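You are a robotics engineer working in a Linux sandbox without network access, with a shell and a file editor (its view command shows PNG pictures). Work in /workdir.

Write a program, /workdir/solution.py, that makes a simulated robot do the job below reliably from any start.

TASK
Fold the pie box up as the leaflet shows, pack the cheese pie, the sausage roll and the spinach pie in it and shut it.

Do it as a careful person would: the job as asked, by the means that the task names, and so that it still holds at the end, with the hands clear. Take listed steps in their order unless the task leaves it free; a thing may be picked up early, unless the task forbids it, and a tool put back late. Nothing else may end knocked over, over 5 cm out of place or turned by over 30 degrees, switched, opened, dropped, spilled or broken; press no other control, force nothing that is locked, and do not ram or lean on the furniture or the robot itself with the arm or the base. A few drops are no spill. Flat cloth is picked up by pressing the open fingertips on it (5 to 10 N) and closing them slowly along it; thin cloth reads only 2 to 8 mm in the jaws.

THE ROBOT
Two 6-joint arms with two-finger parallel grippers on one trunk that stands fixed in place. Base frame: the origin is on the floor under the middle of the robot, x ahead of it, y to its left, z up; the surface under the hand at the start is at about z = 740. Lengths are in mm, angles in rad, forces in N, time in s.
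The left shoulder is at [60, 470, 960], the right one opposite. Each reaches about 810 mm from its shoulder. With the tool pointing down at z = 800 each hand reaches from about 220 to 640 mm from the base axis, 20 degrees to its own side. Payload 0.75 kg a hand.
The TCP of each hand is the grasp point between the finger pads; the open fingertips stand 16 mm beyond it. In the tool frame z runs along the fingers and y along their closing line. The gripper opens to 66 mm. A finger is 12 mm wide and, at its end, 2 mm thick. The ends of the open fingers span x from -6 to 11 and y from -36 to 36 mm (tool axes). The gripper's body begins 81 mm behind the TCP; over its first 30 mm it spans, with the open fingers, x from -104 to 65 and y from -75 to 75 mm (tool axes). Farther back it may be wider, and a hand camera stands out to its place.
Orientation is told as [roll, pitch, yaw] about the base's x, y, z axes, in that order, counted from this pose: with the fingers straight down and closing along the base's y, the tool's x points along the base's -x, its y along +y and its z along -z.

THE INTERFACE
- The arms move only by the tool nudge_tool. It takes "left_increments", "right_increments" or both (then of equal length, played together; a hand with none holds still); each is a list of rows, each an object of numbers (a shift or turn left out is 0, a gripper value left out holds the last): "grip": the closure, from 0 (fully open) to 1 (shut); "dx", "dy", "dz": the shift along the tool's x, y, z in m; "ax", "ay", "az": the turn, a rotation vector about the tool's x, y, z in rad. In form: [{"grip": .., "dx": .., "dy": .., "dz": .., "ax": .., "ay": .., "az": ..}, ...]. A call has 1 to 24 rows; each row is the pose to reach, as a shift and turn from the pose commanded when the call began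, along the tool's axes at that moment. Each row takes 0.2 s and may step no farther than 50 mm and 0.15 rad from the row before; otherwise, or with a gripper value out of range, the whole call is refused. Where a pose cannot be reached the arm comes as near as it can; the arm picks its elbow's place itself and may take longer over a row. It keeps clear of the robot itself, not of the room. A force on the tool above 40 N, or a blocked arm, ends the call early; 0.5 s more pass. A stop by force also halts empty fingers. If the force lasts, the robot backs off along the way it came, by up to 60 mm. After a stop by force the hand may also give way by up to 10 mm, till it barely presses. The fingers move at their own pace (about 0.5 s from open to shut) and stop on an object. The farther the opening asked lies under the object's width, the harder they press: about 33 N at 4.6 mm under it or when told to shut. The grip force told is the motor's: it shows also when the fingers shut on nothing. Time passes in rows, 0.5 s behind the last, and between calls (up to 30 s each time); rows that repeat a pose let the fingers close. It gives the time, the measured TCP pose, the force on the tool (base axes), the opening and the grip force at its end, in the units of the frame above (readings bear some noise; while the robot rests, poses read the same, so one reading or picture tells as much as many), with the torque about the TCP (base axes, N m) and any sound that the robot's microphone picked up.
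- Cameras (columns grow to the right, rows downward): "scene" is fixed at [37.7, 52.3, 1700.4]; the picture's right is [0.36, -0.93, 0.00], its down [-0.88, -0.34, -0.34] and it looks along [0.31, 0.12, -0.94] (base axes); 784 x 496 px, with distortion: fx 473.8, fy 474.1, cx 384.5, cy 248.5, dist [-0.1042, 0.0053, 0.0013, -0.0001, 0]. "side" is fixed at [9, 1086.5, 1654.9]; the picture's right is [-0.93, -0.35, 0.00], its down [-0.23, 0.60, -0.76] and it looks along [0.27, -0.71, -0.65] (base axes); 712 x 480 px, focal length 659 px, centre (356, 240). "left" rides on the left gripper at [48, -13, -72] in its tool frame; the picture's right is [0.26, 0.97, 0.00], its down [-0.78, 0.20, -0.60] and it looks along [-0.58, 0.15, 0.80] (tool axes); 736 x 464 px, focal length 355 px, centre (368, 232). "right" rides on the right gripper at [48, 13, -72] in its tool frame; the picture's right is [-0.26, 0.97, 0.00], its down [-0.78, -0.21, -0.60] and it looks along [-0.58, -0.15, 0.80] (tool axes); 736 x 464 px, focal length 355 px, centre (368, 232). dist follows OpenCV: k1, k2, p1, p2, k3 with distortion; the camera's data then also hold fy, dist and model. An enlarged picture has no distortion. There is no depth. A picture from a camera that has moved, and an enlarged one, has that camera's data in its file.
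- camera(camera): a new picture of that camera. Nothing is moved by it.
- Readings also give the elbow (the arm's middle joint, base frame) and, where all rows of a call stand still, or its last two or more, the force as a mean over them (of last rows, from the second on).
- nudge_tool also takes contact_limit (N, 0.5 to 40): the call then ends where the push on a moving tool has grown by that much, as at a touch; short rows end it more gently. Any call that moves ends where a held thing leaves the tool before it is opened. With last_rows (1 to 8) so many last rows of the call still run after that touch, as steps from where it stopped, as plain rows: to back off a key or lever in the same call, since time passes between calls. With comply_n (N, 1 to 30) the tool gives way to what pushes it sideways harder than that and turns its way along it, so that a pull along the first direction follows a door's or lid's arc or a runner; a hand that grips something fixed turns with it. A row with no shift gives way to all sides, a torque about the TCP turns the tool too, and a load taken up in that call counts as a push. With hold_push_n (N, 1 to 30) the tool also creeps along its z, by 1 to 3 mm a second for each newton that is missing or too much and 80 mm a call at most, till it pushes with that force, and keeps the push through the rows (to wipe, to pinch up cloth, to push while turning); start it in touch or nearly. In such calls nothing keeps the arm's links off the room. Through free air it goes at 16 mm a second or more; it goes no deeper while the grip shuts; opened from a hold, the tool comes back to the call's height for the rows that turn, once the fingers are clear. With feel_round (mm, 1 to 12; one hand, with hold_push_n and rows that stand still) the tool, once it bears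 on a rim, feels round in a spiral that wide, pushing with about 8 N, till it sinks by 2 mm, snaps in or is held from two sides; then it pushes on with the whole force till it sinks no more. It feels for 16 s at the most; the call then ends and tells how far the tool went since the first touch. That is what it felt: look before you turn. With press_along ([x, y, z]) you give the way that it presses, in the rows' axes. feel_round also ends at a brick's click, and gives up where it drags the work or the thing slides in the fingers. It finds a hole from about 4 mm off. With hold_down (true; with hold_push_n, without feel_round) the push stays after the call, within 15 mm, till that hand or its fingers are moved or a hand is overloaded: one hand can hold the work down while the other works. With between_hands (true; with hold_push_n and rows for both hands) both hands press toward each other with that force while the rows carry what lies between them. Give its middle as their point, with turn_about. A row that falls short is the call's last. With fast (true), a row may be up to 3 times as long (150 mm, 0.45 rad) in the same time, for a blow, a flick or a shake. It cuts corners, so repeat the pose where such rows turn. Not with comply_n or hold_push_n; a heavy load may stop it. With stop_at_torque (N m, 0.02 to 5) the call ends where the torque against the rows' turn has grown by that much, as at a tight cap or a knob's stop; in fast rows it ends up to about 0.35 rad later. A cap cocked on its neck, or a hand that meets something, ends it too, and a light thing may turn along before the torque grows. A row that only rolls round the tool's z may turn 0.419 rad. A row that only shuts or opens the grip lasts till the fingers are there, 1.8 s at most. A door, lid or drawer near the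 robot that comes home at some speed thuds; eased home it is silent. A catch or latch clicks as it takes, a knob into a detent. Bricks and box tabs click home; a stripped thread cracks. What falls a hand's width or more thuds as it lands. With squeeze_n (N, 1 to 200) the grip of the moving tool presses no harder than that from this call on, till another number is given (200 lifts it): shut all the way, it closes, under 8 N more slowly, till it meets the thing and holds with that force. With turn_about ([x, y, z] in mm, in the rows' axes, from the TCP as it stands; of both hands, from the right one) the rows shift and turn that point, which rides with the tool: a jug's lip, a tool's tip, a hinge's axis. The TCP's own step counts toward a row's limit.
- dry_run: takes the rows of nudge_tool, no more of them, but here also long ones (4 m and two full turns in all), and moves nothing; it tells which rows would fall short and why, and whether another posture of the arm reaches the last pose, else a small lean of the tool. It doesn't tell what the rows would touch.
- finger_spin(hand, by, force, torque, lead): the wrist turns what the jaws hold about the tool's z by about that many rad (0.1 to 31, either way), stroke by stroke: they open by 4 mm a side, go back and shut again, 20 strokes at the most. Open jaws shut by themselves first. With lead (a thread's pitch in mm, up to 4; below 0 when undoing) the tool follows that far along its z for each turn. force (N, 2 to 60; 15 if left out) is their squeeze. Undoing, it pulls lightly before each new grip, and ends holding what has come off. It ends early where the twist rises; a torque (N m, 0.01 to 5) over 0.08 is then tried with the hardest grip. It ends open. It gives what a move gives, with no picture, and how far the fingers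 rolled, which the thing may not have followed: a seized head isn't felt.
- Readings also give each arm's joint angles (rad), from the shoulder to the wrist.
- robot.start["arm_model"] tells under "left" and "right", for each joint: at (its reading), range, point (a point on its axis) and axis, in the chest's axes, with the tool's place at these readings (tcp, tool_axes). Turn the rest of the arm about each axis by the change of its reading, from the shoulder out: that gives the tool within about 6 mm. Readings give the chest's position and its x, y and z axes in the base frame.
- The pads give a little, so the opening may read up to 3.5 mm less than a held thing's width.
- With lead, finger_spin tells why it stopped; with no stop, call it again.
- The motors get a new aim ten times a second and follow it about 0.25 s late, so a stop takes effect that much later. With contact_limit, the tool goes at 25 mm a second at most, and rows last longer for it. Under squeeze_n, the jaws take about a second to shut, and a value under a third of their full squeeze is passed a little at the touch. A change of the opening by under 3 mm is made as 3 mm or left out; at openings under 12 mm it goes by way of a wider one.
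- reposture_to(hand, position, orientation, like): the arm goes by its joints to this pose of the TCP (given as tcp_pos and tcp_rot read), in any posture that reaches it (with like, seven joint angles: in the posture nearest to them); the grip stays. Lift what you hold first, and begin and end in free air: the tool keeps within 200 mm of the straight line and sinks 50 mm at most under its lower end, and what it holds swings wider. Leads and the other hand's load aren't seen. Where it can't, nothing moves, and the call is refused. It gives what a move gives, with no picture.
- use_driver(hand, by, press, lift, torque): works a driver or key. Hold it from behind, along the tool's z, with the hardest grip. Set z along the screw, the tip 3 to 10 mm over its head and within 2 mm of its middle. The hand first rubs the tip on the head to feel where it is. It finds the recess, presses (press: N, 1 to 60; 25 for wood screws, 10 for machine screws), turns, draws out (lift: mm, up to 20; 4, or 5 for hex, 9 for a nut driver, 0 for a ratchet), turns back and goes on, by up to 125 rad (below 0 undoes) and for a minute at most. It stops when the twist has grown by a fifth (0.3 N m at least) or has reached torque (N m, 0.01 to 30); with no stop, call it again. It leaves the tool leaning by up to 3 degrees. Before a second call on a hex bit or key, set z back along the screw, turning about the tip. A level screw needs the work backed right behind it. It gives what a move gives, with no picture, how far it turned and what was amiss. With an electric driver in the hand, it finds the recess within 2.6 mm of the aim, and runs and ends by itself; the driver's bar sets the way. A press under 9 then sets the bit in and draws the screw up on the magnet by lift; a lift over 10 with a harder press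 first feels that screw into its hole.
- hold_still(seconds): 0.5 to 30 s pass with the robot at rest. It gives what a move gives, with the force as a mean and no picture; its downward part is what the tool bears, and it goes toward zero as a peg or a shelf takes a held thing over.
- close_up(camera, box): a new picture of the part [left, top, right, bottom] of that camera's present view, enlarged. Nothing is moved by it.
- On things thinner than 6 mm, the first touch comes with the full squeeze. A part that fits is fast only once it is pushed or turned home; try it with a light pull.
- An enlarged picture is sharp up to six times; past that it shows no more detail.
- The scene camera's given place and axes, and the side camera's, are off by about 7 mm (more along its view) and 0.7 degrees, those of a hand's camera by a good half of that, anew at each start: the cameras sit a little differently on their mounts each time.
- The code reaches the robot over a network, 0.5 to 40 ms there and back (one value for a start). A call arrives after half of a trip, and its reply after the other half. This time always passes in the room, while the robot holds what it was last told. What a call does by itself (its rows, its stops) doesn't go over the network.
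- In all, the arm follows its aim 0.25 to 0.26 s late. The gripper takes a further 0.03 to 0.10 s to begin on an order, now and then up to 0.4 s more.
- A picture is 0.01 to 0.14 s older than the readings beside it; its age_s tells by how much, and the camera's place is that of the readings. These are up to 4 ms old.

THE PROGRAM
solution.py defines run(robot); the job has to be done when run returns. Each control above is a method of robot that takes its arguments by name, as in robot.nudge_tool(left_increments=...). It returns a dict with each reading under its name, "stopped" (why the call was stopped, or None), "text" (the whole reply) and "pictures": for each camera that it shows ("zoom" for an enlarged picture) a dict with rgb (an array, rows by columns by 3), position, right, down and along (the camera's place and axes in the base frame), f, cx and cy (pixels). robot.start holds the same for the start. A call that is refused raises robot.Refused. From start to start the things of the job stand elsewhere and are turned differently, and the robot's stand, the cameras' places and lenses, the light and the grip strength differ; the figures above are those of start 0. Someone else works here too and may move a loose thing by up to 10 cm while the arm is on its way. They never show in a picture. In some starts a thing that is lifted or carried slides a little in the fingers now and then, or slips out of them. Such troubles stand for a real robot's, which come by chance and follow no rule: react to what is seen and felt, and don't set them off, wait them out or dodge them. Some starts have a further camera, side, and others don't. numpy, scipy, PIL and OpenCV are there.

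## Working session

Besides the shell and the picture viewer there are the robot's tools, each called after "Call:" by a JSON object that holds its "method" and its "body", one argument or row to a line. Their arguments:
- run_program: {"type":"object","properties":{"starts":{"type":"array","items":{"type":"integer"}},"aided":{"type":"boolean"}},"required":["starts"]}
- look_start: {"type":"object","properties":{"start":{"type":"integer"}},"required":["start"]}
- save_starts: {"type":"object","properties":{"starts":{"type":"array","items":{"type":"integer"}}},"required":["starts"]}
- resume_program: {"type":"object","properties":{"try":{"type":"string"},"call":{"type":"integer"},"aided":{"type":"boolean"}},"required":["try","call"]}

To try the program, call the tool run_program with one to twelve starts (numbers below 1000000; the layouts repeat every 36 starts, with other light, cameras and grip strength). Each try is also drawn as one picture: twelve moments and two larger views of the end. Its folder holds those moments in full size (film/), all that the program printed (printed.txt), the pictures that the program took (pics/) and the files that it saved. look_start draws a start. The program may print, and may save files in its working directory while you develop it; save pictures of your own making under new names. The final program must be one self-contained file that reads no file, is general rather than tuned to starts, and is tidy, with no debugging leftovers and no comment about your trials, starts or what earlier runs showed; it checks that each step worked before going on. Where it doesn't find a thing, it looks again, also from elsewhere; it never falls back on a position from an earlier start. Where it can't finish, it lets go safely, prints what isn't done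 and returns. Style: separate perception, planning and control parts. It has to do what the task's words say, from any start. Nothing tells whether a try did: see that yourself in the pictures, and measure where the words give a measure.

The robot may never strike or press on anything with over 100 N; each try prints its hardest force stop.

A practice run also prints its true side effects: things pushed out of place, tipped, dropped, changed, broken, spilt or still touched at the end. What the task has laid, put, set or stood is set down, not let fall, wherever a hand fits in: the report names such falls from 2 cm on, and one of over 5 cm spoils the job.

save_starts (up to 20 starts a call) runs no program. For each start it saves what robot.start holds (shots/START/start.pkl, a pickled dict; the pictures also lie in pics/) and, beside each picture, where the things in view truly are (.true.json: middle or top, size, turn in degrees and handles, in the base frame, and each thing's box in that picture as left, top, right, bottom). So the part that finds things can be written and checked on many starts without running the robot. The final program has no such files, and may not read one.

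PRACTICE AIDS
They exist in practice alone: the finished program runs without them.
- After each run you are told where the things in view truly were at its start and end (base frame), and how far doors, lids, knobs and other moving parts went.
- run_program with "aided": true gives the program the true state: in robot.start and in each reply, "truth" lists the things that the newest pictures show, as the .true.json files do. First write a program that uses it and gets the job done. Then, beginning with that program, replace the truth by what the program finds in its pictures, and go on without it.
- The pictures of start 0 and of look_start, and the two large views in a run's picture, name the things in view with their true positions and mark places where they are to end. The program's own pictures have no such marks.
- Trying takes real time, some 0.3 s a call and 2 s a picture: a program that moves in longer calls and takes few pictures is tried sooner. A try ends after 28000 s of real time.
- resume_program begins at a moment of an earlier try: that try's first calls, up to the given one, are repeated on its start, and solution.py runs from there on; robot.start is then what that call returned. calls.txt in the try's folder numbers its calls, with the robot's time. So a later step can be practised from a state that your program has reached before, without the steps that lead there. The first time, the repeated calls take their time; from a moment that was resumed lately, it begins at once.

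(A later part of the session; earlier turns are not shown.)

```bash
cd /workdir && cat src/c_arm.py src/d_space.py src/e_motion.py
```

```text
JOINTS = [0, 1, 3, 4, 5, 6]
WRIST = 200.0
TIP = vec(2, 0, 16)
COMPLIANCE = 0.001 / vec(76, 265, 227, 57, 100, 12)


class Arm:
    """Kinematics of one arm. Joint angles are readings, poses are where the tool truly is."""

    def __init__(self, name, start):
        model = start["arm_model"][name]
        chest = Pose(start["chest position"], nearest_rotation(np.array(start["chest axes"]).T))
        self.name = name
        self.zero = np.array(model["at"])[JOINTS]
        self.limits = np.array(model["range"])[JOINTS]
        self.comfort = self.limits + (0.06, -0.06)
        self.comfort[2, 0], self.comfort[3], self.comfort[4, 0] = 0.55, (-1.7, 1.7), 0.25
        self.points = chest(np.array(model["point"])[JOINTS])
        self.axes = np.array([chest.R @ unit(a) for a in np.array(model["axis"])[JOINTS]])
        self.tool = chest @ Pose(model["tcp"], nearest_rotation(np.array(model["tool_axes"]).T))
        self.shoulder = self.points[1]
        self.side = np.sign(self.shoulder[1])
        self.offsets = np.zeros(6)
        self.stand = Pose()
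        self.mount = Pose()
        self.q = self.zero.copy()
        self.home = self.posture(Pose((330, self.side * 450, 1030), FINGERS_DOWN))

    def chain(self, q):
        """The nominal tool pose with the joints' axes and points."""
        R, t = np.eye(3), np.zeros(3)
        axes, points = np.empty((6, 3)), np.empty((6, 3))
        for i in range(6):
            axes[i], points[i] = R @ self.axes[i], R @ self.points[i] + t
            R = R @ turn(self.axes[i] * (q[i] - self.zero[i]))
            t = points[i] - R @ self.points[i]
        return Pose(t, R) @ self.tool, axes, points

    def nominal(self, q):
        return self.chain(q)[0]

    def pose(self, q=None):
        return self.stand @ self.nominal((self.q if q is None else q) + self.offsets)

    def refined(self, q, place):
        """The coarse joint readings made to agree with the finer reading of the tool's place."""
        pose, axes, points = self.chain(q)
        J = np.cross(axes, pose.p - points).T
        return q + J.T @ np.linalg.solve(J @ J.T + 3000 * np.eye(3), place - pose.p)

    def loaded(self, q, force, tip=TIP):
        """The posture to aim at so that the tip, held back at q, pushes with that force."""
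        pose, axes, points = self.chain(q)
        return q + COMPLIANCE * (np.cross(axes, pose(tip) - points) @ force)

    def solve(self, pose, seed, tip=TIP, slack=0.01):
        """Joint readings that bring the tip to its place in the pose, or None.

        Joint limits and stretched or singular postures are kept off; for that the tool may turn by slack.
        """
        goal = self.stand.inverse() @ pose
        place, q = goal(tip), np.clip(seed, *self.comfort.T) + self.offsets
        low, high = self.comfort.T + self.offsets
        for _ in range(40):
            now, axes, points = self.chain(q)
            error = np.r_[place - now(tip), 20 * turn_vector(goal.R @ now.R.T)]
            J = np.vstack([np.cross(axes, now(tip) - points).T, 20 * axes.T])
            free = np.ones(6, bool)
            for _ in range(3):
                step = np.linalg.solve((J * free).T @ (J * free) + 0.3 * np.eye(6), (J * free).T @ error)
                free &= ~((q <= low) & (step < 0) | (q >= high) & (step > 0))
            if np.abs(step).max() < 2e-4:
                break
            q = np.clip(q + step * min(1.0, 0.4 / np.abs(step).max()), low, high)
        return q - self.offsets if norm(error[:3]) < 1.5 and norm(error[3:]) < 20 * slack else None

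    def posture(self, pose, tip=TIP, slack=0.01):
        """The same without a posture to start from."""
        wrist = pose.p - WRIST * pose.R[:, 2] - self.shoulder
        if norm(wrist) > 600 + 200 * slack:
            return None
        q = vec(np.arctan2(wrist[1], wrist[0]) * self.axes[0, 2], 0.3, 1.5, 0, 1.2, 0)
        now = self.nominal(q)
        tilted = turn(np.cross(now.R[:, 2], pose.R[:, 2])) @ now.R
        roll = turn_vector(tilted.T @ pose.R)[2] * np.sign(self.axes[5] @ self.tool.R[:, 2])
        for guess in [roll] + [roll - np.sign(roll) * 2 * np.pi] * int(abs(roll) > 2):
            q[5] = guess
            found = self.solve(pose, q, tip, slack)
            if found is not None:
                return found
        return None


OPEN = 66.0
OTHER = {"left": "right", "right": "left"}
ROOM = {"table": block(170, 900, -900, 900, 700, TABLE, 3000), "deck": block(-400, 184, -800, 800, 760, 838, 25)}
FOREARM = block(-32, 32, -32, 32, -20, 320, 40)


@lru_cache(None)
def gripper_parts(width):
    """The parts of the gripper in its tool frame."""
    parts = {}
    for name, s in (("plus", 1), ("minus", -1)):
        def cut(x0, x1, y0, y1, back):
            return (x0, x1, *sorted((s * (width / 2 + y0), s * (width / 2 + y1))), TIP[2] - back)

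        parts[name + " finger"] = frustum(cut(-24, 21, 4.5, 28, 53), cut(-4.5, 8.5, 0, 2, 0), 12)
        parts[name + " knuckle"] = frustum(cut(-36, 27, 0, 32, 92), cut(-24, 21, 0, 28, 53))
    for name, (x0, x1, y, near, far) in {"rail": (-40, 26, 75, 92, 118), "camera": (26, 62, 25, 84, 112),
                                         "housing": (-117, -30, 23, 108, 158), "wrist": (-32, 32, 32, 118, 230)}.items():
        parts[name] = block(x0, x1, -y, y, TIP[2] - far, TIP[2] - near, 25)
    return parts


def arm_parts(arm, q, width):
    pose = arm.pose(q)
    parts = {name: part.placed(pose) for name, part in gripper_parts(round(width)).items()}
    joints = arm.chain(q)[2]
    wrist = pose.p - WRIST * pose.R[:, 2]
    z = unit(joints[3] - wrist)
    x = unit(np.cross(z, UP))
    parts["forearm"] = FOREARM.placed(Pose(wrist, np.stack([x, np.cross(z, x), z], 1)))
    return parts


def tool_pose(point, lean, tilt, spin, tip=TIP):
    """The pose that puts a fingertip at the point, the tool's top tilted toward the azimuth lean (all in degrees).

    With no spin, the finger on the tool's +y side is the lower one.
    """
    outward = vec(np.cos(rad(lean)), np.sin(rad(lean)), 0)
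    z = -outward * np.sin(rad(tilt)) - UP * np.cos(rad(tilt))
    y = outward * np.cos(rad(tilt)) - UP * np.sin(rad(tilt))
    R = np.stack([np.cross(y, z), y, z], 1) @ turn((0, 0, rad(spin)))
    return Pose(point - R @ tip, R)


class Space:
    """What stands around one arm, to tell how clear of it a posture is."""

    def __init__(self, arm, things, box=None):
        self.arm = arm
        solids = {**ROOM, **things}
        for name, frame in (box.frames() if box else {}).items():
            if frame(PANELS[name].corners)[:, 2].max() > TABLE + 5:
                solids[name] = PANELS[name].solid.placed(frame)
        self.solids = Solids(solids)

    def nearest(self, q, width, touch=()):
        """The least gap with its part and thing. The fingers may meet what is named in touch."""
        parts = Solids(arm_parts(self.arm, q, width))
        gaps = parts.gaps(self.solids)
        for j, name in enumerate(self.solids.names):
            if name in touch:
                gaps[[part.endswith("finger") for part in parts.names], j] = 99
            elif name.startswith("other"):
                gaps[:, j] -= 10
        i, j = np.unravel_index(gaps.argmin(), gaps.shape)
        return float(gaps[i, j]), parts.names[i], self.solids.names[j]

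    def gap(self, q, width, touch=()):
        return self.nearest(q, width, touch)[0]

    def stride(self, a, b):
        """Roughly how far any part of the hand goes from one posture to the other."""
        return norm((b - a) * (550, 550, 400, 170, 230, 120))

    def route(self, start, goal, width, margin=25):
        """Postures to swing through from start to goal, or None."""
        arm = self.arm
        ends = [(q, arm.pose(q).p, min(self.gap(q, width) - 2, margin)) for q in (start, goal)]
        nodes = [start, goal, arm.home]
        for q in (start, goal):
            pose = arm.pose(q)
            back, inward = -pose.R[:, 2], unit((arm.shoulder - pose.p) * (1, 1, 0))
            for shift in (50 * back, 110 * back, 60 * UP, 130 * UP, 200 * UP + 50 * inward, 290 * UP + 110 * inward,
                          110 * back + 110 * UP, 200 * back + 30 * UP, 130 * UP + 150 * arm.side * vec(0, 1, 0)):
                found = arm.solve(pose + shift, q, slack=0.5)
                if found is not None and self.gap(found, width) > min(margin, ends[0][2] + 10, ends[1][2] + 10):
                    nodes.append(found)

        def clear(a, b):
            count = 1 + int(self.stride(a, b) / 18)
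            for i in sorted(range(1, count), key=lambda i: -(i & -i)):
                q = a + (b - a) * i / count
                need = min([margin] + [gap + 0.15 * self.stride(q, end) for end, _, gap in ends])
                if self.gap(q, width) < need:
                    return False
            return True

        cost = np.array([[self.stride(a, b) + 60 for b in nodes] for a in nodes])
        checked = set()
        while True:
            lengths, before = dijkstra(cost, indices=0, return_predecessors=True)
            if not np.isfinite(lengths[1]):
                return None
            path = [1]
            while path[0] != 0:
                path.insert(0, before[path[0]])
            for i, j in zip(path, path[1:]):
                if (i, j) not in checked and not clear(nodes[i], nodes[j]):
                    cost[i, j] = cost[j, i] = 0
                    break
                checked.add((i, j))
            else:
                return [nodes[i] for i in path[1:]]


class Trouble(Exception):
    """A step that did not go as planned."""


SAG = vec(0, -0.0125, -0.009, 0.002, 0, -0.002)
FRICTION = vec(0.0045, 0.007, 0.0085, 0.002, 0.004, 0.005)
STIFFNESS = 2.0


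class Motion:
    """Moves the arms along paths of true tool poses, making up for the joints' sag and friction."""

    def __init__(self, robot):
        self.robot = robot
        self.arms = {h: Arm(h, robot.start) for h in HANDS}
        self.read(robot.start)
        self.aim, self.goal, self.way, self.sure = {}, {}, {}, {}
        for hand in HANDS:
            self.forget(hand)
            self.sure[hand] = False

    def read(self, reply):
        self.reply = reply
        for hand, arm in self.arms.items():
            arm.q = arm.refined(np.array(reply[hand + "_joint angles"])[JOINTS], reply[hand + "_tcp_pos"])
        return reply

    def forget(self, hand):
        """Takes the arm's command to be where the arm is."""
        arm = self.arms[hand]
        self.aim[hand], self.goal[hand], self.way[hand] = arm.nominal(arm.q), arm.q.copy(), np.zeros(6)
        self.sure[hand] = False

    def pose(self, hand):
        return self.arms[hand].pose()

    def meant(self, hand):
        """The pose that the hand was last sent to."""
        return self.arms[hand].pose(self.goal[hand])

    def force(self, hand):
        return np.array(self.reply[hand + "_contact_force"], float)

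    def width(self, hand):
        return self.reply[hand + "_width"]

    def postures(self, hand, poses, tip=TIP, slack=0.3):
        arm, result = self.arms[hand], [self.goal[hand]]
        for pose in poses:
            q = arm.solve(pose, result[-1], tip, slack)
            if q is None:
                raise Trouble("the %s hand cannot reach %s" % (hand, np.round(pose.p)))
            result.append(q)
        return result[1:]

    def command(self, hand, q):
        """The pose to command so that the arm goes on to the posture."""
        arm = self.arms[hand]
        self.way[hand] = np.clip(self.way[hand] + (q - self.goal[hand]) / 0.004, -1, 1)
        self.goal[hand] = q
        low, high = arm.limits.T
        return arm.nominal(np.clip(q + SAG + FRICTION * self.way[hand], low + 0.005, high - 0.005))

    def play(self, rows, grip=None, press=None, **options):
        """Plays rows of joint postures, {hand: [q]}; tells why the call was stopped, if it was."""
        count = max(len(r) for r in rows.values())
        for first in range(0, count, 24):
            request, played = {}, {}
            for hand, postures in rows.items():
                played[hand] = [(self.goal[hand], self.aim[hand])]
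                for i in range(first, min(first + 24, count)):
                    q = postures[min(i, len(postures) - 1)]
                    played[hand].append((q, self.within_step(played[hand][-1][1], self.command(hand, q))))
                closure = (grip or {}).get(hand)
                request[hand + "_increments"] = [self.row(hand, pose, closure) for _, pose in played[hand][1:]]
                if press is not None:
                    options["press_along"] = (self.aim[hand].R.T @ press).tolist()
            reply = self.read(self.robot.nudge_tool(**request, **options))
            self.follow(played, press, options.get("hold_push_n", 0))
            if reply["stopped"]:
                return reply["stopped"]
        return None

    def follow(self, played, press, push):
        """Works out where the last call has left the commands."""
        stop = self.reply["stopped"] or ""
        on_line = "lies on the row's line" in stop
        for hand, arm in self.arms.items():
            if "force" in stop and not on_line or hand + " hand out of reach" in self.reply["text"]:
                self.forget(hand)
            elif hand in played:
                now = arm.nominal(arm.q)
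                self.aim[hand] = played[hand][-1][1]
                if stop:
                    marks = [pose for _, pose in played[hand]]
                    between = [a.toward(b, s) for a, b in zip(marks, marks[1:]) for s in np.linspace(0, 1, 9)]
                    self.aim[hand] = min(between, key=lambda pose: norm(pose.p - now.p))
                    self.goal[hand], self.sure[hand] = arm.q.copy(), False
                if press is not None:
                    crept = press * ((now.p - arm.nominal(self.goal[hand]).p) @ press)
                    self.aim[hand] += crept + press * push / STIFFNESS
                    q = arm.solve(self.meant(hand) + crept, self.goal[hand], slack=0.3)
                    self.goal[hand], self.sure[hand] = arm.q.copy() if q is None else q, False

    @staticmethod
    def within_step(start, pose):
        shift, angle = start.gap(pose)
        return start.toward(pose, min(1.0, 49 / max(shift, 1e-9), 0.147 / max(angle, 1e-9)))

    def row(self, hand, pose, grip):
        step = self.aim[hand].inverse() @ pose
        values = np.r_[step.p / 1000, turn_vector(step.R)]
        row = {key: float(v) for key, v in zip(("dx", "dy", "dz", "ax", "ay", "az"), values)}
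        if grip is not None:
            row["grip"] = float(grip)
        return row

    def regain(self, hand):
        """In free air: sets the command anew in absolute terms, once it is no longer known exactly."""
        if not self.sure[hand]:
            pose = self.command(hand, self.goal[hand])
            angles = Rotation.from_matrix(pose.R @ FINGERS_DOWN).as_euler("xyz")
            self.read(self.robot.reposture_to(hand=hand, position=pose.p.tolist(), orientation=angles.tolist(),
                                              like=self.reply[hand + "_joint angles"]))
            self.aim[hand], self.sure[hand] = pose, True

    def line(self, hand, *poses, step=30.0, rest=0, tip=TIP):
        """Postures along straight lines from the present goal through the poses."""
        path, start = [], self.meant(hand)
        for pose in poses:
            shift, angle = start.gap(pose)
            count = max(1, int(np.ceil(max(shift / step, angle / 0.12))))
            path += [start.toward(pose, (i + 1) / count) for i in range(count)]
            start = pose
        return self.postures(hand, path + [start] * rest, tip)

    def swing(self, hand, *goals):
        """Postures along straight lines in joint space."""
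        arm, path = self.arms[hand], []
        start = self.goal[hand]
        for goal in goals:
            marks = [arm.nominal(start + (goal - start) * s) for s in np.linspace(0, 1, 13)]
            gaps = np.array([a.gap(b) for a, b in zip(marks, marks[1:])])
            effort = np.r_[0, np.cumsum(np.maximum(gaps[:, 0] / 38, gaps[:, 1] / 0.125) + 1e-6)]
            count = int(np.ceil(effort[-1]))
            shares = np.interp(np.linspace(0, effort[-1], count + 1)[1:], effort, np.linspace(0, 1, 13))
            path += [start + (goal - start) * s for s in shares]
            start = goal
        return path

    def move(self, hand, *poses, step=30.0, rest=0, grip=None, **options):
        return self.play({hand: self.line(hand, *poses, step=step, rest=rest)}, {hand: grip}, **options)

    def wait(self, seconds):
        self.read(self.robot.hold_still(seconds=seconds))
```

```bash
cd /workdir && cat dev/x0.py dev/x1.py dev/e8.py dev/e9.py dev/cal_s1.py; cat mk lg; cat dev/fake.py dev/off.py
```

```text
# ---------------------------------------------------------------- dev helpers
import pickle, time
np.set_printoptions(precision=1, suppress=True, linewidth=200)
_LOG=open('log.txt','w')
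def log(*a):
    _LOG.write(' '.join(str(x) for x in a)+'\n'); _LOG.flush()
SH={'front wall':'FW','back wall':'BW','left front ear':'LFE','right front ear':'RFE','left back ear':'LBE','right back ear':'RBE','left outer wall':'LO','right outer wall':'RO','left wall top':'LT','right wall top':'RT','left inner wall':'LI','right inner wall':'RI','lid':'LID','left lid wing':'LW','right lid wing':'RW','tuck flap':'TK'}
def tr(r):
    o=[]
    for t in r.get('truth',[]):
        n=t['name']
        if n=='pie box': o.insert(0,'box(%d,%d,%d)%s'%(*t['centre'][:2],t['yaw'],' TILT%d'%t['tilt'] if t['tilt'] else ''))
        elif n.startswith('pie box') and 'now' in t and abs(t['now'])>0.5: o.append('%s=%d'%(SH.get(n[8:],n[8:]),t['now']))
    return ' '.join(o[:1]+sorted(o[1:]))
_B=[None]
def truebox(m):
    t=[t for t in m.reply['truth'] if t['name']=='pie box']
    if t: _B[0]=on_table(*t[0]['centre'][:2],rad(t[0]['yaw']))
    return _B[0]
def sh(m,h,tag='',off=(2,0,16)):
    B=truebox(m); p=m.pose(h); a=m.meant(h); snd=[l for l in m.reply['text'].split('\n') if any(k in l for k in('sound','click','reach','clear','heard'))]
    log('%s t%.0f %s tip%s lag%s F%s w%.0f'%(tag,m.reply['time_s'],h[0],B.inverse()(p(off)),B.R.T@(p.p-a.p),B.R.T@m.force(h),m.width(h)),tr(m.reply),(m.reply['stopped'] or '')[:60],*snd)
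_CAM={}
def cam(m,c):
    if c not in _CAM: _CAM[c]=m.robot.start['pictures'].get(c) or m.robot.camera(camera=c)['pictures'][c]
    return _CAM[c]
def zoom(m,c,P,half):
    d=cam(m,c)
    R=np.array([d['right'],d['down'],d['along']]); q=R@(np.array(P)-d['position']); H,W=d['rgb'].shape[:2]
    x=d['f']*q[0]/q[2]+d['cx']; y=d['f']*q[1]/q[2]+d['cy']; h=min(d['f']*half/q[2],H/2-1,W/3-1)
    x=np.clip(x,1.5*h,W-1.5*h); y=np.clip(y,h,H-h)
    return m.robot.close_up(camera=c,box=[int(x-h*1.5),int(y-h),int(x+h*1.5),int(y+h)])
def shot(m,cam='side',at=(0,0,50),half=170): return zoom(m,cam,truebox(m)(at),half)
def tool(B,tip,lean,tilt,spin=0.0,off=(2,0,16)):
    """tool in box frame; lean = azimuth (deg) toward which the top leans"""
    l=vec(np.cos(rad(lean)),np.sin(rad(lean)),0); z=-l*np.sin(rad(tilt))-UP*np.cos(rad(tilt)); y=l*np.cos(rad(tilt))-UP*np.sin(rad(tilt))
    R=np.stack([np.cross(y,z),y,z],1)@turn((0,0,rad(spin)))
    return B@Pose(np.array(tip,float)-R@np.array(off,float),R)
half=[(0,-111.5),(5.3,-112.9),(8.7,-116.2),(11,-122.7),(88.5,-122.7),(89.5,-120.8),(118,-119),(143,-105),(143,-64.7),(139,-60),(155.5,-59.4),(155.6,-56.3),(222.3,-53.3),(222.5,-43),(224,-41),(224,-21),(222.5,-19),(222.5,19),(224,21),(224,41),(222.5,43),(222.3,53.3),(155.6,56.3),(155.5,59.4),(139,60),(143,64.8),(143,105),(118,119),(89.5,121),(88,123),(83.5,123.3),(83.7,124.5),(91.7,125.8),(101.3,130),(111.7,137.6),(120,146.3),(128,156.3),(138.1,172),(138.1,212.4),(83.5,232),(83,236.8),(78.7,237),(78.7,273),(76.4,282.5),(71,289.2),(65,293.5),(56.5,295),(0,295)]
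OUT=np.array(half+[(-u,v) for u,v in half[::-1]],float)
def _samp(O,step=4):
    P=[];N=[]
    for a,b in zip(O,np.roll(O,-1,0)):
        L=np.linalg.norm(b-a)
        if L<4: continue
        n=max(1,int(L/step)); t=(b-a)/L
        for k in range(n): P.append(a+(b-a)*(k+.5)/n); N.append([t[1],-t[0]])
    return np.array(P),np.array(N)
def pnp(d,Bx):
    P,N=_samp(OUT); NO=len(P); mc=map_coordinates
    for su in(1,-1):
        for sv in(1,-1):
            S=np.array([(84.6,18.7),(88.1,18.7),(88.1,43.2),(84.6,43.2)])*[su,sv]
            p,n=_samp(S[::-1] if su*sv>0 else S,3); P=np.vstack([P,p]); N=np.vstack([N,n])
    im=cv2.GaussianBlur(d['rgb'].astype(np.float32),(0,0),0.8); s=im.sum(2)+3
    ch=(im[...,0]-im[...,2])/s; dark=cv2.dilate((s<0.55*np.percentile(s,75)).astype(np.uint8),np.ones((5,5),np.uint8)); dark=cv2.morphologyEx(dark,cv2.MORPH_OPEN,np.ones((13,13),np.uint8))
    R0=nearest_rotation(np.array([d['right'],d['down'],d['along']])); t0=np.array(d['position']); B=Bx.R
    X=Bx(np.c_[P,np.full(len(P),1.5)]); X2=X+np.c_[N,np.zeros(len(N))]@B.T; T=np.c_[-N[:,1],N[:,0],np.zeros(len(N))]@B.T
    def pr(x,X):
        q=(X-t0-x[:3])@(R0@turn(x[3:]/200).T).T; return q[:,:2]/np.maximum(q[:,2:],1)*d['f']+[d['cx'],d['cy']]-0.5
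    x=np.zeros(6)
    for rng in(45,35,25,18,12,8,5,4,3,3):
        p=pr(x,X); t=pr(x,X+T)-p; t/=np.linalg.norm(t,axis=1)[:,None]+1e-9; n=np.c_[t[:,1],-t[:,0]]; n*=np.sign(((pr(x,X2)-p)*n).sum(1))[:,None]
        k=np.arange(-rng-2,rng+2.1,0.5); q=p[:,None]+k[None,:,None]*n[:,None]
        pro=mc(ch,[q[...,1],q[...,0]],order=1,cval=np.nan); dk=mc(dark,[q[...,1],q[...,0]],order=0,cval=1)
        g=pro[:,:-4]-pro[:,4:]; g[~np.isfinite(g)|(dk[:,:-4]+dk[:,4:]>0)]=0
        g=g*np.exp(-0.5*(k[2:-2]/rng)**2)
        j=g.argmax(1); ok=(g.max(1)>0.02)&(j>0)&(j<g.shape[1]-1)&(dk[:,dk.shape[1]//2]==0)
        if rng>12: ok[NO:]=False
        jj=np.clip(j,1,g.shape[1]-2); i=np.arange(len(j)); a,b,c=g[i,jj-1],g[i,jj],g[i,jj+1]
        off=k[2:-2][jj]+0.25*(a-c)/np.minimum(a-2*b+c,-1e-9); tg=p+off[:,None]*n
        f=lambda x:np.r_[((pr(x,X[ok])-tg[ok])*n[ok]).sum(1),x/15*max(1,rng/6)*0.3]
        r=least_squares(f,x,loss='cauchy',f_scale=max(0.5,rng/6)); x=r.x
    C=np.linalg.inv(r.jac.T@r.jac)*0.25
    return Pose(t0,R0.T),Pose(t0+x[:3],turn(x[3:]/200)@R0.T),C,ok.sum(),np.median(np.abs(r.fun[:-6]))
def fit_arm(arm,obs):
    S=np.r_[rad([.4,.4,.4,2,2,2]),3,3,3,[.007]*3,2,2,2,[.007]*3]; piv=Pose(arm.shoulder)
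    def put(x):
        x=x*S; arm.offsets=x[:6]; arm.mount=small_pose(x[6:12]); arm.stand=piv@small_pose(x[12:])@piv.inverse()
    def res(x):
        put(x); o=[x]
        for q,rel,true,C in obs:
            c=arm.pose(q)@rel@arm.mount; e=np.r_[true.p-c.p,200*turn_vector(true.R@c.R.T)]
            o.append(np.linalg.solve(np.linalg.cholesky(C+np.eye(6)*0.9**2),e))
        return np.concatenate(o)
    r=least_squares(res,np.zeros(18)); put(r.x); return r
def save_cal(m): return {h:(a.offsets.tolist(),[a.mount.p.tolist(),turn_vector(a.mount.R).tolist()],[a.stand.p.tolist(),turn_vector(a.stand.R).tolist()]) for h,a in m.arms.items()}
def load_cal(m,c):
    for h,a in m.arms.items(): a.offsets=np.array(c[h][0]); a.mount=Pose(c[h][1][0],turn(c[h][1][1])); a.stand=Pose(c[h][2][0],turn(c[h][2][1]))
def parkq(m,h):
    a=m.arms[h]; return a.posture(Pose((330,a.side*430,1020),FINGERS_DOWN))
def park(m,*hs,grip=None): m.play({h:m.swing(h,parkq(m,h)) for h in hs},{h:grip for h in hs})
def calibrate(m):
    B=truebox(m); I=Pose()
    for h in HANDS:
        arm=m.arms[h]; obs=[]; C0=B((0,50,0)); az=deg(np.arctan2(*(arm.shoulder-C0)[1::-1]))
        for spin,dl,tilt in((-190,35,25),(-140,-40,35),(-90,0,5),(-60,45,35),(0,-30,20),(50,10,35)):
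            best=None
            for back in range(0,300,20):
                T=tool(I,(0,0,0),az+dl,tilt,spin); al=T.R@unit((-0.35,0,0.93))
                c=C0+al/al[2]*230+unit((arm.shoulder-C0)*[1,1,0])*back
                T=Pose(c-T.R@vec(48,0,-72),T.R); q=arm.posture(T)
                if arm.ease(q)>0.1 and 250<T.p[0]<520: best=q; break
            if best is None: log('no pose',h,spin); continue
            m.play({h:m.swing(h,best)+[best]},{h:0}); d=m.robot.camera(camera=h)['pictures'][h]
            c0,c,C,n,med=pnp(d,B); log(h,spin,back,best,n,'%.2f'%med,'lag',m.pose(h).p-m.meant(h).p)
            if n>50 and med<0.5: obs.append((arm.q.copy(),arm.nominal(arm.q).inverse()@c0,c,C))
        r=fit_arm(arm,obs); log(h,'off',deg(arm.offsets),'mount',arm.mount.p,'rms %.2f'%np.sqrt(np.mean(r.fun[18:]**2)))
        park(m,h)
    log('CAL=',save_cal(m))
TN={'front wall':'front','back wall':'back','lid':'lid','tuck flap':'tuck'}
for _s in('left','right'): TN.update({_s+' front ear':_s+' front ear',_s+' back ear':_s+' back ear',_s+' outer wall':_s+' outer',_s+' wall top':_s+' top',_s+' inner wall':_s+' inner',_s+' lid wing':_s+' wing'})
_A={}
def truestate(m):
    for t in m.reply.get('truth',[]):
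        if t['name'][8:] in TN: _A[TN[t['name'][8:]]]=t['now']
    return Box(truebox(m),_A)
THINGS={'leaflet':frustum((660,760,-60,400,TABLE),(800,820,-60,400,TABLE+300),40)}
def space(m,h,box=None):
    o=OTHER[h]; return Space(m.arms[h],{**THINGS,**{'other '+n:s for n,s in arm_parts(m.arms[o],m.arms[o].q,m.width(o)).items()}},box or truestate(m))
def near(sp,q,width,lim=6,touch=('table',)):
    parts=Solids(arm_parts(sp.arm,q,width)); g=parts.gaps(sp.solids); o=[]
    for j,n in enumerate(sp.solids.names):
        if n in touch: g[[p.endswith('finger') for p in parts.names],j]=99
        if g[:,j].min()<lim: o.append('%s/%s:%d'%(n.replace(' ','_'),parts.names[g[:,j].argmin()].replace('plus ','+').replace('minus ','-'),g[:,j].min()))
    return o
def sh(m,h,tag='',off=(2,0,16)):
    S=truestate(m); B=S.pose; p=m.pose(h); a=m.meant(h); snd=[l[:150] for l in m.reply['text'].split('\n') if any(k in l for k in('sound','click','reach','clear','heard'))]
    f=lambda v:'[%s]'%' '.join('%.0f'%x for x in v)
    log('%s t%.0f %s tip%s lag%s F%s'%(tag,m.reply['time_s'],h[0],f(B.inverse()(p(off))),f(B.R.T@(p.p-a.p)),f(B.R.T@m.force(h))),tr(m.reply),*near(space(m,h),m.arms[h].q,m.width(h)),(m.reply['stopped'] or '')[:70],*snd)
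    if 'out of reach' in m.reply['text']: raise Trouble('reach')
def run(robot):
    m=Motion(robot); load_cal(m,CAL); robot.camera(camera='scene'); m.wait(0.5)
    try: go(m)
    except Trouble as e: log('TROUBLE',e)
def expect(m,pose=None,**ang): pass
I0=on_table(0,0,0)
def check(m,h,qs,width):
    sp=space(m,h,Box(I0))
    for q in qs:
        g=sp.nearest(q,width,('table',))
        if g[0]<2: raise Trouble('would hit %s at %s'%(g,m.arms[h].pose(q).p))
def goto(m,h,T,grip=None):
    a=m.arms[h]; q=a.posture(T,slack=0.25) if isinstance(T,Pose) else T
    if q is None: raise Trouble('unreachable %s'%T.p)
    m.regain(h); w=m.width(h) if grip is None else max(m.width(h),66*(1-grip)); check(m,h,[q],w)
    r=space(m,h).route(m.goal[h],q,w)
    if r is None: raise Trouble('no route %s %s'%(space(m,h).nearest(q,w),space(m,h).nearest(m.goal[h],w)))
    return m.play({h:m.swing(h,*r)},{h:grip})
def home(m,h,grip=None): goto(m,h,m.arms[h].home,grip)
def mv(m,h,*P,step=30,rest=0,grip=None,tip=TIP,**k):
    qs=m.line(h,*P,step=step,rest=rest,tip=np.array(tip,float)); check(m,h,qs,m.width(h)); return m.play({h:qs},{h:grip},**k)
def press(m,h,F=10,rows=6,**k): return m.move(h,m.meant(h),rest=rows,hold_push_n=F,press=-UP,**k)
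def lift(m,h,d,**k): return mv(m,h,m.meant(h)+np.array(d,float),**k)
def hold_at(m,h,at,lean,tilt,s,F=10,grip=1):
    B=truebox(m); f=lambda w=12: tool(B,(*at,w),lean,tilt,s)
    goto(m,h,f(30),grip); mv(m,h,f()); press(m,h,F,hold_down=True); sh(m,h,'hold')
def turn2(m,at,vias,F=5,tilt=30,spin=180,lean={'left':40,'right':-105}):
    B=truebox(m)
    def T(h,V,w): return tool(I0,V((*at[h],w))-vec(0,0,TABLE),lean[h],tilt,spin)
    for h in HANDS: goto(m,h,T(h,B,30),1); mv(m,h,T(h,B,12))
    m.play({h:[m.goal[h]]*7 for h in HANDS},hold_push_n=F,press=-UP)
    for h in HANDS: sh(m,h,'down')
    for V in vias:
        n=int(max(B.gap(V)[0],B.gap(V)[1]*200)/12)+1; w={h:m.meant(h)((2,0,16))[2]-TABLE for h in HANDS}
        rows={h:m.postures(h,[T(h,B.toward(V,(i+1)/n),w[h]) for i in range(n)]) for h in HANDS}
        for h in HANDS: check(m,h,rows[h][-1:],0)
        m.play(rows,hold_push_n=F,press=-UP); B=V
        for h in HANDS: sh(m,h,'drag')
    expect(m,vias[-1]); m.play({h:m.line(h,m.meant(h)+vec(0,0,50)) for h in HANDS})
    for h in HANDS: sh(m,h,'off')
def flap(m,h,hinge,lean,tilt,s,of=(2,0,16)):
    """pose of a finger tip given in polar terms about a hinge"""
    B=truebox(m); o=vec(np.cos(rad(lean)),np.sin(rad(lean)),0); H=vec(*hinge,1)
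    return lambda r,a,t=tilt,dz=0,az=lean: tool(B,H+o*r*np.cos(rad(a))+UP*(r*np.sin(rad(a))+dz),az,t,s,of)
def scoop(m,h,hinge,lean,tilt,L,s,over=6,gap=12,hs=(0,12,24,40,54),X=14,R=None):
    of=(2,34 if s==0 else -34,16); f=flap(m,h,hinge,lean,tilt,s,of); inw=-truebox(m).R@vec(np.cos(rad(lean)),np.sin(rad(lean)),0); R=R or L
    goto(m,h,f(L+gap,0,dz=30),0); mv(m,h,f(L+gap,0,dz=9)); press(m,h,2); sh(m,h,'s-down',of)
    w0=m.meant(h)(of)[2]-TABLE-1
    mv(m,h,f(L-over,0,dz=w0),step=3,rest=1,hold_push_n=2,press=-UP,tip=of); sh(m,h,'slid',of)
    T=m.meant(h); arc=lambda c:(R-np.sqrt(R*R-max(c-4,0)**2)+X*(1-np.exp(-c/14))+0.08*c)*inw+c*UP
    for c0,c1 in zip(hs,hs[1:]):
        mv(m,h,*[T+arc(c) for c in np.linspace(c0,c1,4)[1:]],tip=of); sh(m,h,'arc%d'%c1,of)
    return f,of
def path(m,h,f,pts,of=(2,0,16),n=6,**k):
    for a,b in zip(pts,pts[1:]):
        mv(m,h,*[f(*(np.array(a)+(np.array(b)-np.array(a))*(i+1)/n)) for i in range(n)],tip=of,**k); sh(m,h,'at%s'%list(b),of)
def tipshot(m,h,of,half=40):
    s=1 if h=='left' else -1; R=nearest_rotation(np.array([[0.26*s,0.97,0],[-0.78,0.2*s,-0.6],[-0.58,0.15*s,0.8]])); q=R@(np.array(of)-vec(48,-13*s,-72)); x,y=355*q[:2]/q[2]+(368,232)
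    m.robot.close_up(camera=h,box=[int(x-half*1.5),int(y-half),int(x+half*1.5),int(y+half)])
def ramp(a,b,n): return [a+(b-a)*(i+1)/n for i in range(n)]
def bear(m,h,F,tip=TIP,q=None,n=4,**k):
    a=m.arms[h]; return m.play({h:ramp(m.goal[h],a.loaded(a.q if q is None else q,F,np.array(tip,float)),n)},**k)
def unload(m,h,d=(0,0,25)):
    a=m.arms[h]; rows=ramp(m.goal[h],a.q.copy(),2); g=m.goal[h]; m.goal[h]=a.q.copy(); rows+=m.line(h,a.pose()+vec(*d),step=15); m.goal[h]=g; m.play({h:rows})
def hold2(m,h,at,lean,tilt,s,F=20,side=0.25):
    B=truebox(m); f=lambda w: tool(B,(*at,w),lean,tilt,s)
    goto(m,h,f(30),1); mv(m,h,f(3),step=14); d=-UP-side*B.R@vec(np.cos(rad(lean)),np.sin(rad(lean)),0)
    bear(m,h,d*F*0.6,q=m.goal[h]); k=0.8
    for i in range(3):
        bear(m,h,d*F*k,n=2); sh(m,h,'hold%.2f'%k)
        if abs(m.force(h)[2]-F)<3: break
        k+=0.8*(F-m.force(h)[2])/F
def post(m,h,poses,tip=TIP):
    g=m.goal[h]; m.goal[h]=m.arms[h].q.copy()
    try: return m.postures(h,poses,np.array(tip,float))
    finally: m.goal[h]=g
def prime(m,h,name,at,tilt=8,s=0,N=13,down=9,top=52,verbose=0,stepa=4,co=0,sq=0):
    a=m.arms[h]; P=PANELS[name]; B=truebox(m); o=B.R@P.outward; L=(P.corners@P.outward).max()-P.hinge; lean=deg(np.arctan2(P.outward[1],P.outward[0]))
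    of=vec(2,33 if s==0 else -33,16); E=P.outward*(P.hinge+L)+np.abs(P.axis)*at; f=lambda d,z:tool(B,E+P.outward*d+UP*z,lean,tilt,s,of)
    def rel(tag):
        S=truestate(m); p=S.frames()[name].inverse()(m.pose(h)((2,np.sign(of[1])*m.width(h)/2,16)))-E; F=S.frames()[name].R.T@m.force(h)
        log(tag,'t%.1f ang %.1f  r%.1f side%.1f n%.1f  F r%.0f side%.0f n%.0f'%(m.reply['time_s'],S.angles[name],p@P.outward,p@P.axis,p[2],F@P.outward,F@P.axis,F[2]),'w%.1f g%.0f tilt%.0f'%(m.width(h),m.reply[h+'_finger_force'],deg(np.arcsin(-m.pose(h).R[:,2]@o))),S.pose.p[:2],m.reply['stopped'] or '')
    goto(m,h,f(10,25),0); mv(m,h,f(10,1),step=12,tip=of)
    bear(m,h,-UP*down*0.7,of,q=m.goal[h]); rel('down')
    T=m.pose(h); d=(T(of)-B(E))@o+3; qs=post(m,h,[T+o*-d*x for x in np.linspace(0,1,5)],of); F=-UP*down-o*down*0.8
    m.play({h:ramp(m.goal[h],a.loaded(qs[0],F,of),2)+[a.loaded(q,F,of) for q in qs[1:]]}); rel('slid')
    bear(m,h,-UP*down-o*(N+3),of); rel('edge')
    if sq: m.play({h:[m.goal[h]]},{h:1},squeeze_n=sq); rel('squeeze'); of=of*[1,m.width(h)/66,1]
    T=m.pose(h); ang=rad(np.r_[0,np.arange(stepa,top+1,stepa)]); e=lambda t:o*np.cos(t)+UP*np.sin(t)
    rows=[a.loaded(q,-e(t)*N,of) for q,t in zip(post(m,h,[Pose(T(of)+(e(t)-o)*L,turn(np.cross(o,UP)*t*co)@T.R)@Pose(-of) for t in ang],of),ang)]
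    if verbose:
        m.play({h:ramp(m.goal[h],rows[0],3)}); rel('free')
        for i,r in enumerate(rows[1:]):
            m.play({h:[r]}); rel('arc')
            if i==3: m.wait(3); rel('wait')
    else: m.play({h:ramp(m.goal[h],rows[0],2)+rows[1:]}); rel('up')
    if sq: m.play({h:[m.goal[h]]},{h:0},squeeze_n=200)
    unload(m,h,e(rad(top))*25); rel('off')
def onpanel(S,name,p,z,y):
    z=unit(vec(*z)); y=unit(vec(*y)); return S.frames()[name]@Pose(p,np.stack([np.cross(y,z),y,z],1))
def swingpanel(m,h,name,states,n=None,**k):
    """carry the pinched panel through box states"""
    g=states[0].frames()[name].inverse()@m.meant(h); P=[]
    for A,Bx in zip(states,states[1:]):
        c=int(max(abs(A.angles[x]-Bx.angles[x]) for x in PANELS)/5)+1
        for i in range(1,c+1): P.append(Box(A.pose.toward(Bx.pose,i/c),{x:A.angles[x]+(Bx.angles[x]-A.angles[x])*i/c for x in PANELS}).frames()[name]@g)
    return mv(m,h,*P,**k)
def go(m):
    goto(m,'left',tool(truebox(m),(0,300,60),90,8,0),0)
    hold2(m,'right',(-20,-100),-90,35,0,F=24)
    prime(m,'left','tuck',0,N=11,down=11,co=0.35,stepa=5,top=55,tilt=7); expect(m,tuck=20)
    of=vec(2,33,16); B=truebox(m); S=Box(B)
    mv(m,'left',tool(B,(0,310,25),90,30,0,of),tool(B,(0,305,4),90,60,0,of),tip=of); sh(m,'left','pre',of)
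    mv(m,'left',tool(B,(0,276,1.5),90,60,0,of),step=10,tip=of); sh(m,'left','under',of)
    mv(m,'left',m.meant('left'),grip=1); sh(m,'left','shut'); shot(m,at=(0,200,30))
    st=[S.but(dict(back=2,lid=3,tuck=25)),S.but(dict(back=25,lid=5,tuck=12)),S.but(dict(back=60,lid=8,tuck=8)),S.but(dict(back=110,lid=10,tuck=5))]
    for i in range(3): swingpanel(m,'left','tuck',st[i:i+2]); sh(m,'left','swing')
    shot(m,at=(0,0,120),half=220)
    swingpanel(m,'left','tuck',[st[3],st[2]]); sh(m,'left','back')
    mv(m,'left',m.meant('left'),grip=0); mv(m,'left',m.meant('left')@Pose((0,0,-45))); sh(m,'left','free'); shot(m,at=(0,100,100),half=220)
def go(m):
    B=truebox(m); unload(m,'right',(0,0,50)); hold2(m,'right',(-20,-112),-90,42,0,F=12); B=truebox(m)
    goto(m,'left',tool(B,(0,270,42),90,60,0),1); sh(m,'left')
    f=flap(m,'left',(0,58.5),90,46,0)
    path(m,'left',f,[(215,11,60),(100,24,62),(58,42,64),(52,70,62),(48,108,50),(46,130,35),(45,150,25)],n=4)
    m.wait(10); sh(m,'left'); sh(m,'right'); shot(m,at=(0,0,50),half=200)
    path(m,'left',f,[(45,150,25),(48,110,46),(52,70,58),(110,30,58)],n=4); expect(m,back=88,tuck=17)
    unload(m,'right',(0,-30,50))
    S=truestate(m); G=onpanel(S,'tuck',(0,290,1),(0,-1,0),(0,0,-1)); G=tool(I0,G(TIP)-vec(0,0,TABLE),90+deg(S.yaw),0,0)
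    goto(m,'left',G+vec(0,0,45),0); mv(m,'left',G); mv(m,'left',G,grip=1); sh(m,'left','pinch')
    for a,b in((88,60),(60,40)):
        swingpanel(m,'left','tuck',[S.but(dict(back=a)),S.but(dict(back=b))]); sh(m,'left','tip')
    shot(m,at=(0,0,50),half=200)
CAL= {'left': ([-0.0008984188244494128, -0.0029275674672042933, -0.0011671275703899983, 0.01661738120640069, -0.007228556201544283, -0.047137289218642076], [[-1.9053296605190666, 1.7479490195496998, 4.608005308170264], [-0.0020783669621252565, -0.004839055036766173, -0.0005308036087832593]], [[0.5500506517597401, -0.4808461856404733, -2.2771030097990206], [3.2681545478253255e-06, -0.0013210633015103635, 0.0009030844382473484]]), 'right': ([0.0028097466041002365, -0.009289756692966946, 0.005222824371300727, -0.004584527820834081, -0.035471026648310706, 0.03725728403974149], [[-1.648268549484579, -2.2823016158221874, 6.261026284145316], [0.0036797144833874526, 0.0028347583954564256, 0.004653324798507259]], [[-9.310118017577274, -0.10196196365774313, -0.12437579198558524], [0.002002768066824969, 0.0014832992651233738, 0.0028249905918838313]])}
#!/bin/bash
cat src/a_geo.py src/b_box.py src/c_arm.py src/d_space.py src/e_motion.py dev/x0.py "$@" > solution.py; python3 -m py_compile solution.py
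#!/bin/bash
d=$(ls -d runs/[0-9]* | tail -1); echo $d; cut -c1-${W:-230} $d/log.txt | tail -${1:-60}
python3 dev/mont.py $((10#${d:5:3})) ${2:-3} ${3:-520} 0.75 ${4:-0:} | cut -c1-10 >/dev/null
# kinematic stand-in for the robot: python3 dev/fake.py [x y yaw key=angle ...]
import sys
exec(open('dev/off.py').read())
class Fake:
    class Refused(Exception): pass
    def __init__(s,st,box):
        s.st=st; s.A={h:Arm(h,st) for h in HANDS}; s.q={h:s.A[h].home.copy() for h in HANDS}; s.w={h:66 for h in HANDS}; s.t=0; s.F={h:np.zeros(3) for h in HANDS}; s.box=box
        [setattr(a,'comfort',a.limits) for a in s.A.values()]; s.cmd={h:s.A[h].nominal(s.q[h]+SAG) for h in HANDS}; s.start={**st,**s.rep()}; s.start['pictures']=st['pictures']
    def rep(s,text=''):
        r={'time_s':s.t,'stopped':None,'text':text,'pictures':{k:s.st['pictures']['scene'] for k in('scene','side','zoom','left','right')}}
        for h in HANDS: r.update({h+'_joint angles':np.insert(s.q[h],2,0).tolist(),h+'_tcp_pos':s.A[h].nominal(s.q[h]).p,h+'_width':s.w[h],h+'_contact_force':s.F[h],h+'_finger_force':0})
        r['truth']=[{'name':'pie box','centre':s.box.pose.p,'yaw':deg(s.box.yaw),'tilt':0}]+[{'name':'pie box '+k,'now':s.box.angles[v]} for k,v in TN.items()]
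        return r
    def to(s,h,P):
        q=s.A[h].solve(P,s.q[h]+SAG,slack=.02)
        if q is None: return h+' hand out of reach'
        q=q-SAG; s.cmd[h]=P
        A=s.A[h]; tip=min((vec(2,y*s.w[h]/2,16) for y in(-1,1)),key=lambda t:A.nominal(q)(t)[2]); p=A.nominal(q)(tip); s.F[h]=np.zeros(3)
        if p[2]<TABLE+1:
            an=A.nominal(s.q[h])(tip); an[2]=TABLE+1; C=np.stack([A.nominal(A.loaded(q,e,tip))(tip)-p for e in np.eye(3)],1)
            for _ in range(60):
                F=np.linalg.solve(C,an-p)
                if norm(F[:2])<=1.3*F[2]: break
                an[:2]-=0.7*unit(F[:2])
            q=A.loaded(q,F,tip); s.F[h]=F
        s.q[h]=q; return ''
    def nudge_tool(s,hold_push_n=None,**k):
        t=''
        for h in HANDS:
            c=s.cmd[h]
            for r in k.get(h+'_increments',[]):
                t+=s.to(h,c@Pose([1000*r[x] for x in('dx','dy','dz')],turn([r[x] for x in('ax','ay','az')]))); s.w[h]=66*(1-r['grip']) if 'grip' in r else s.w[h]
            if hold_push_n and h+'_increments' in k:
                P=s.A[h].nominal(s.q[h]); z=min(P((2,y*s.w[h]/2,16))[2] for y in(-1,1))
                if z<TABLE+22: s.to(h,s.cmd[h]+vec(0,0,TABLE+2-z))
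        s.t+=0.5+0.2*len(k.get('left_increments') or k['right_increments']); return s.rep(t)
    def reposture_to(s,hand,position,orientation,like=None): s.t+=.7; return s.rep(s.to(hand,Pose(position,Rotation.from_euler('xyz',orientation).as_matrix()@FINGERS_DOWN)))
    def hold_still(s,seconds): s.t+=seconds; return s.rep()
    def camera(s,**k): return s.rep()
    close_up=camera
a=sys.argv[1:] or ['371','172','-96']
F=Fake(ST,Box(on_table(float(a[0]),float(a[1]),rad(float(a[2]))),{x.split('=')[0].replace('_',' '):float(x.split('=')[1]) for x in a[3:]}))
load_cal=lambda m,c:None
def expect(m,pose=None,**ang): F.box=Box(pose or F.box.pose,{**F.box.angles,**{k.replace('_',' '):v for k,v in ang.items()}}); m.reply['truth']=F.rep()['truth']
_out=[]
log=lambda *a:_out.append(' '.join(str(x) for x in a))
run(F); print('\n'.join(l[:200] for l in _out[-int(os.environ.get('N',3)):]))
import os,pickle; os.chdir('/tmp'); exec(open('/workdir/solution.py').read()); os.chdir('/workdir')
ST=pickle.load(open('shots/1/start.pkl','rb')); A={h:Arm(h,ST) for h in HANDS}
```

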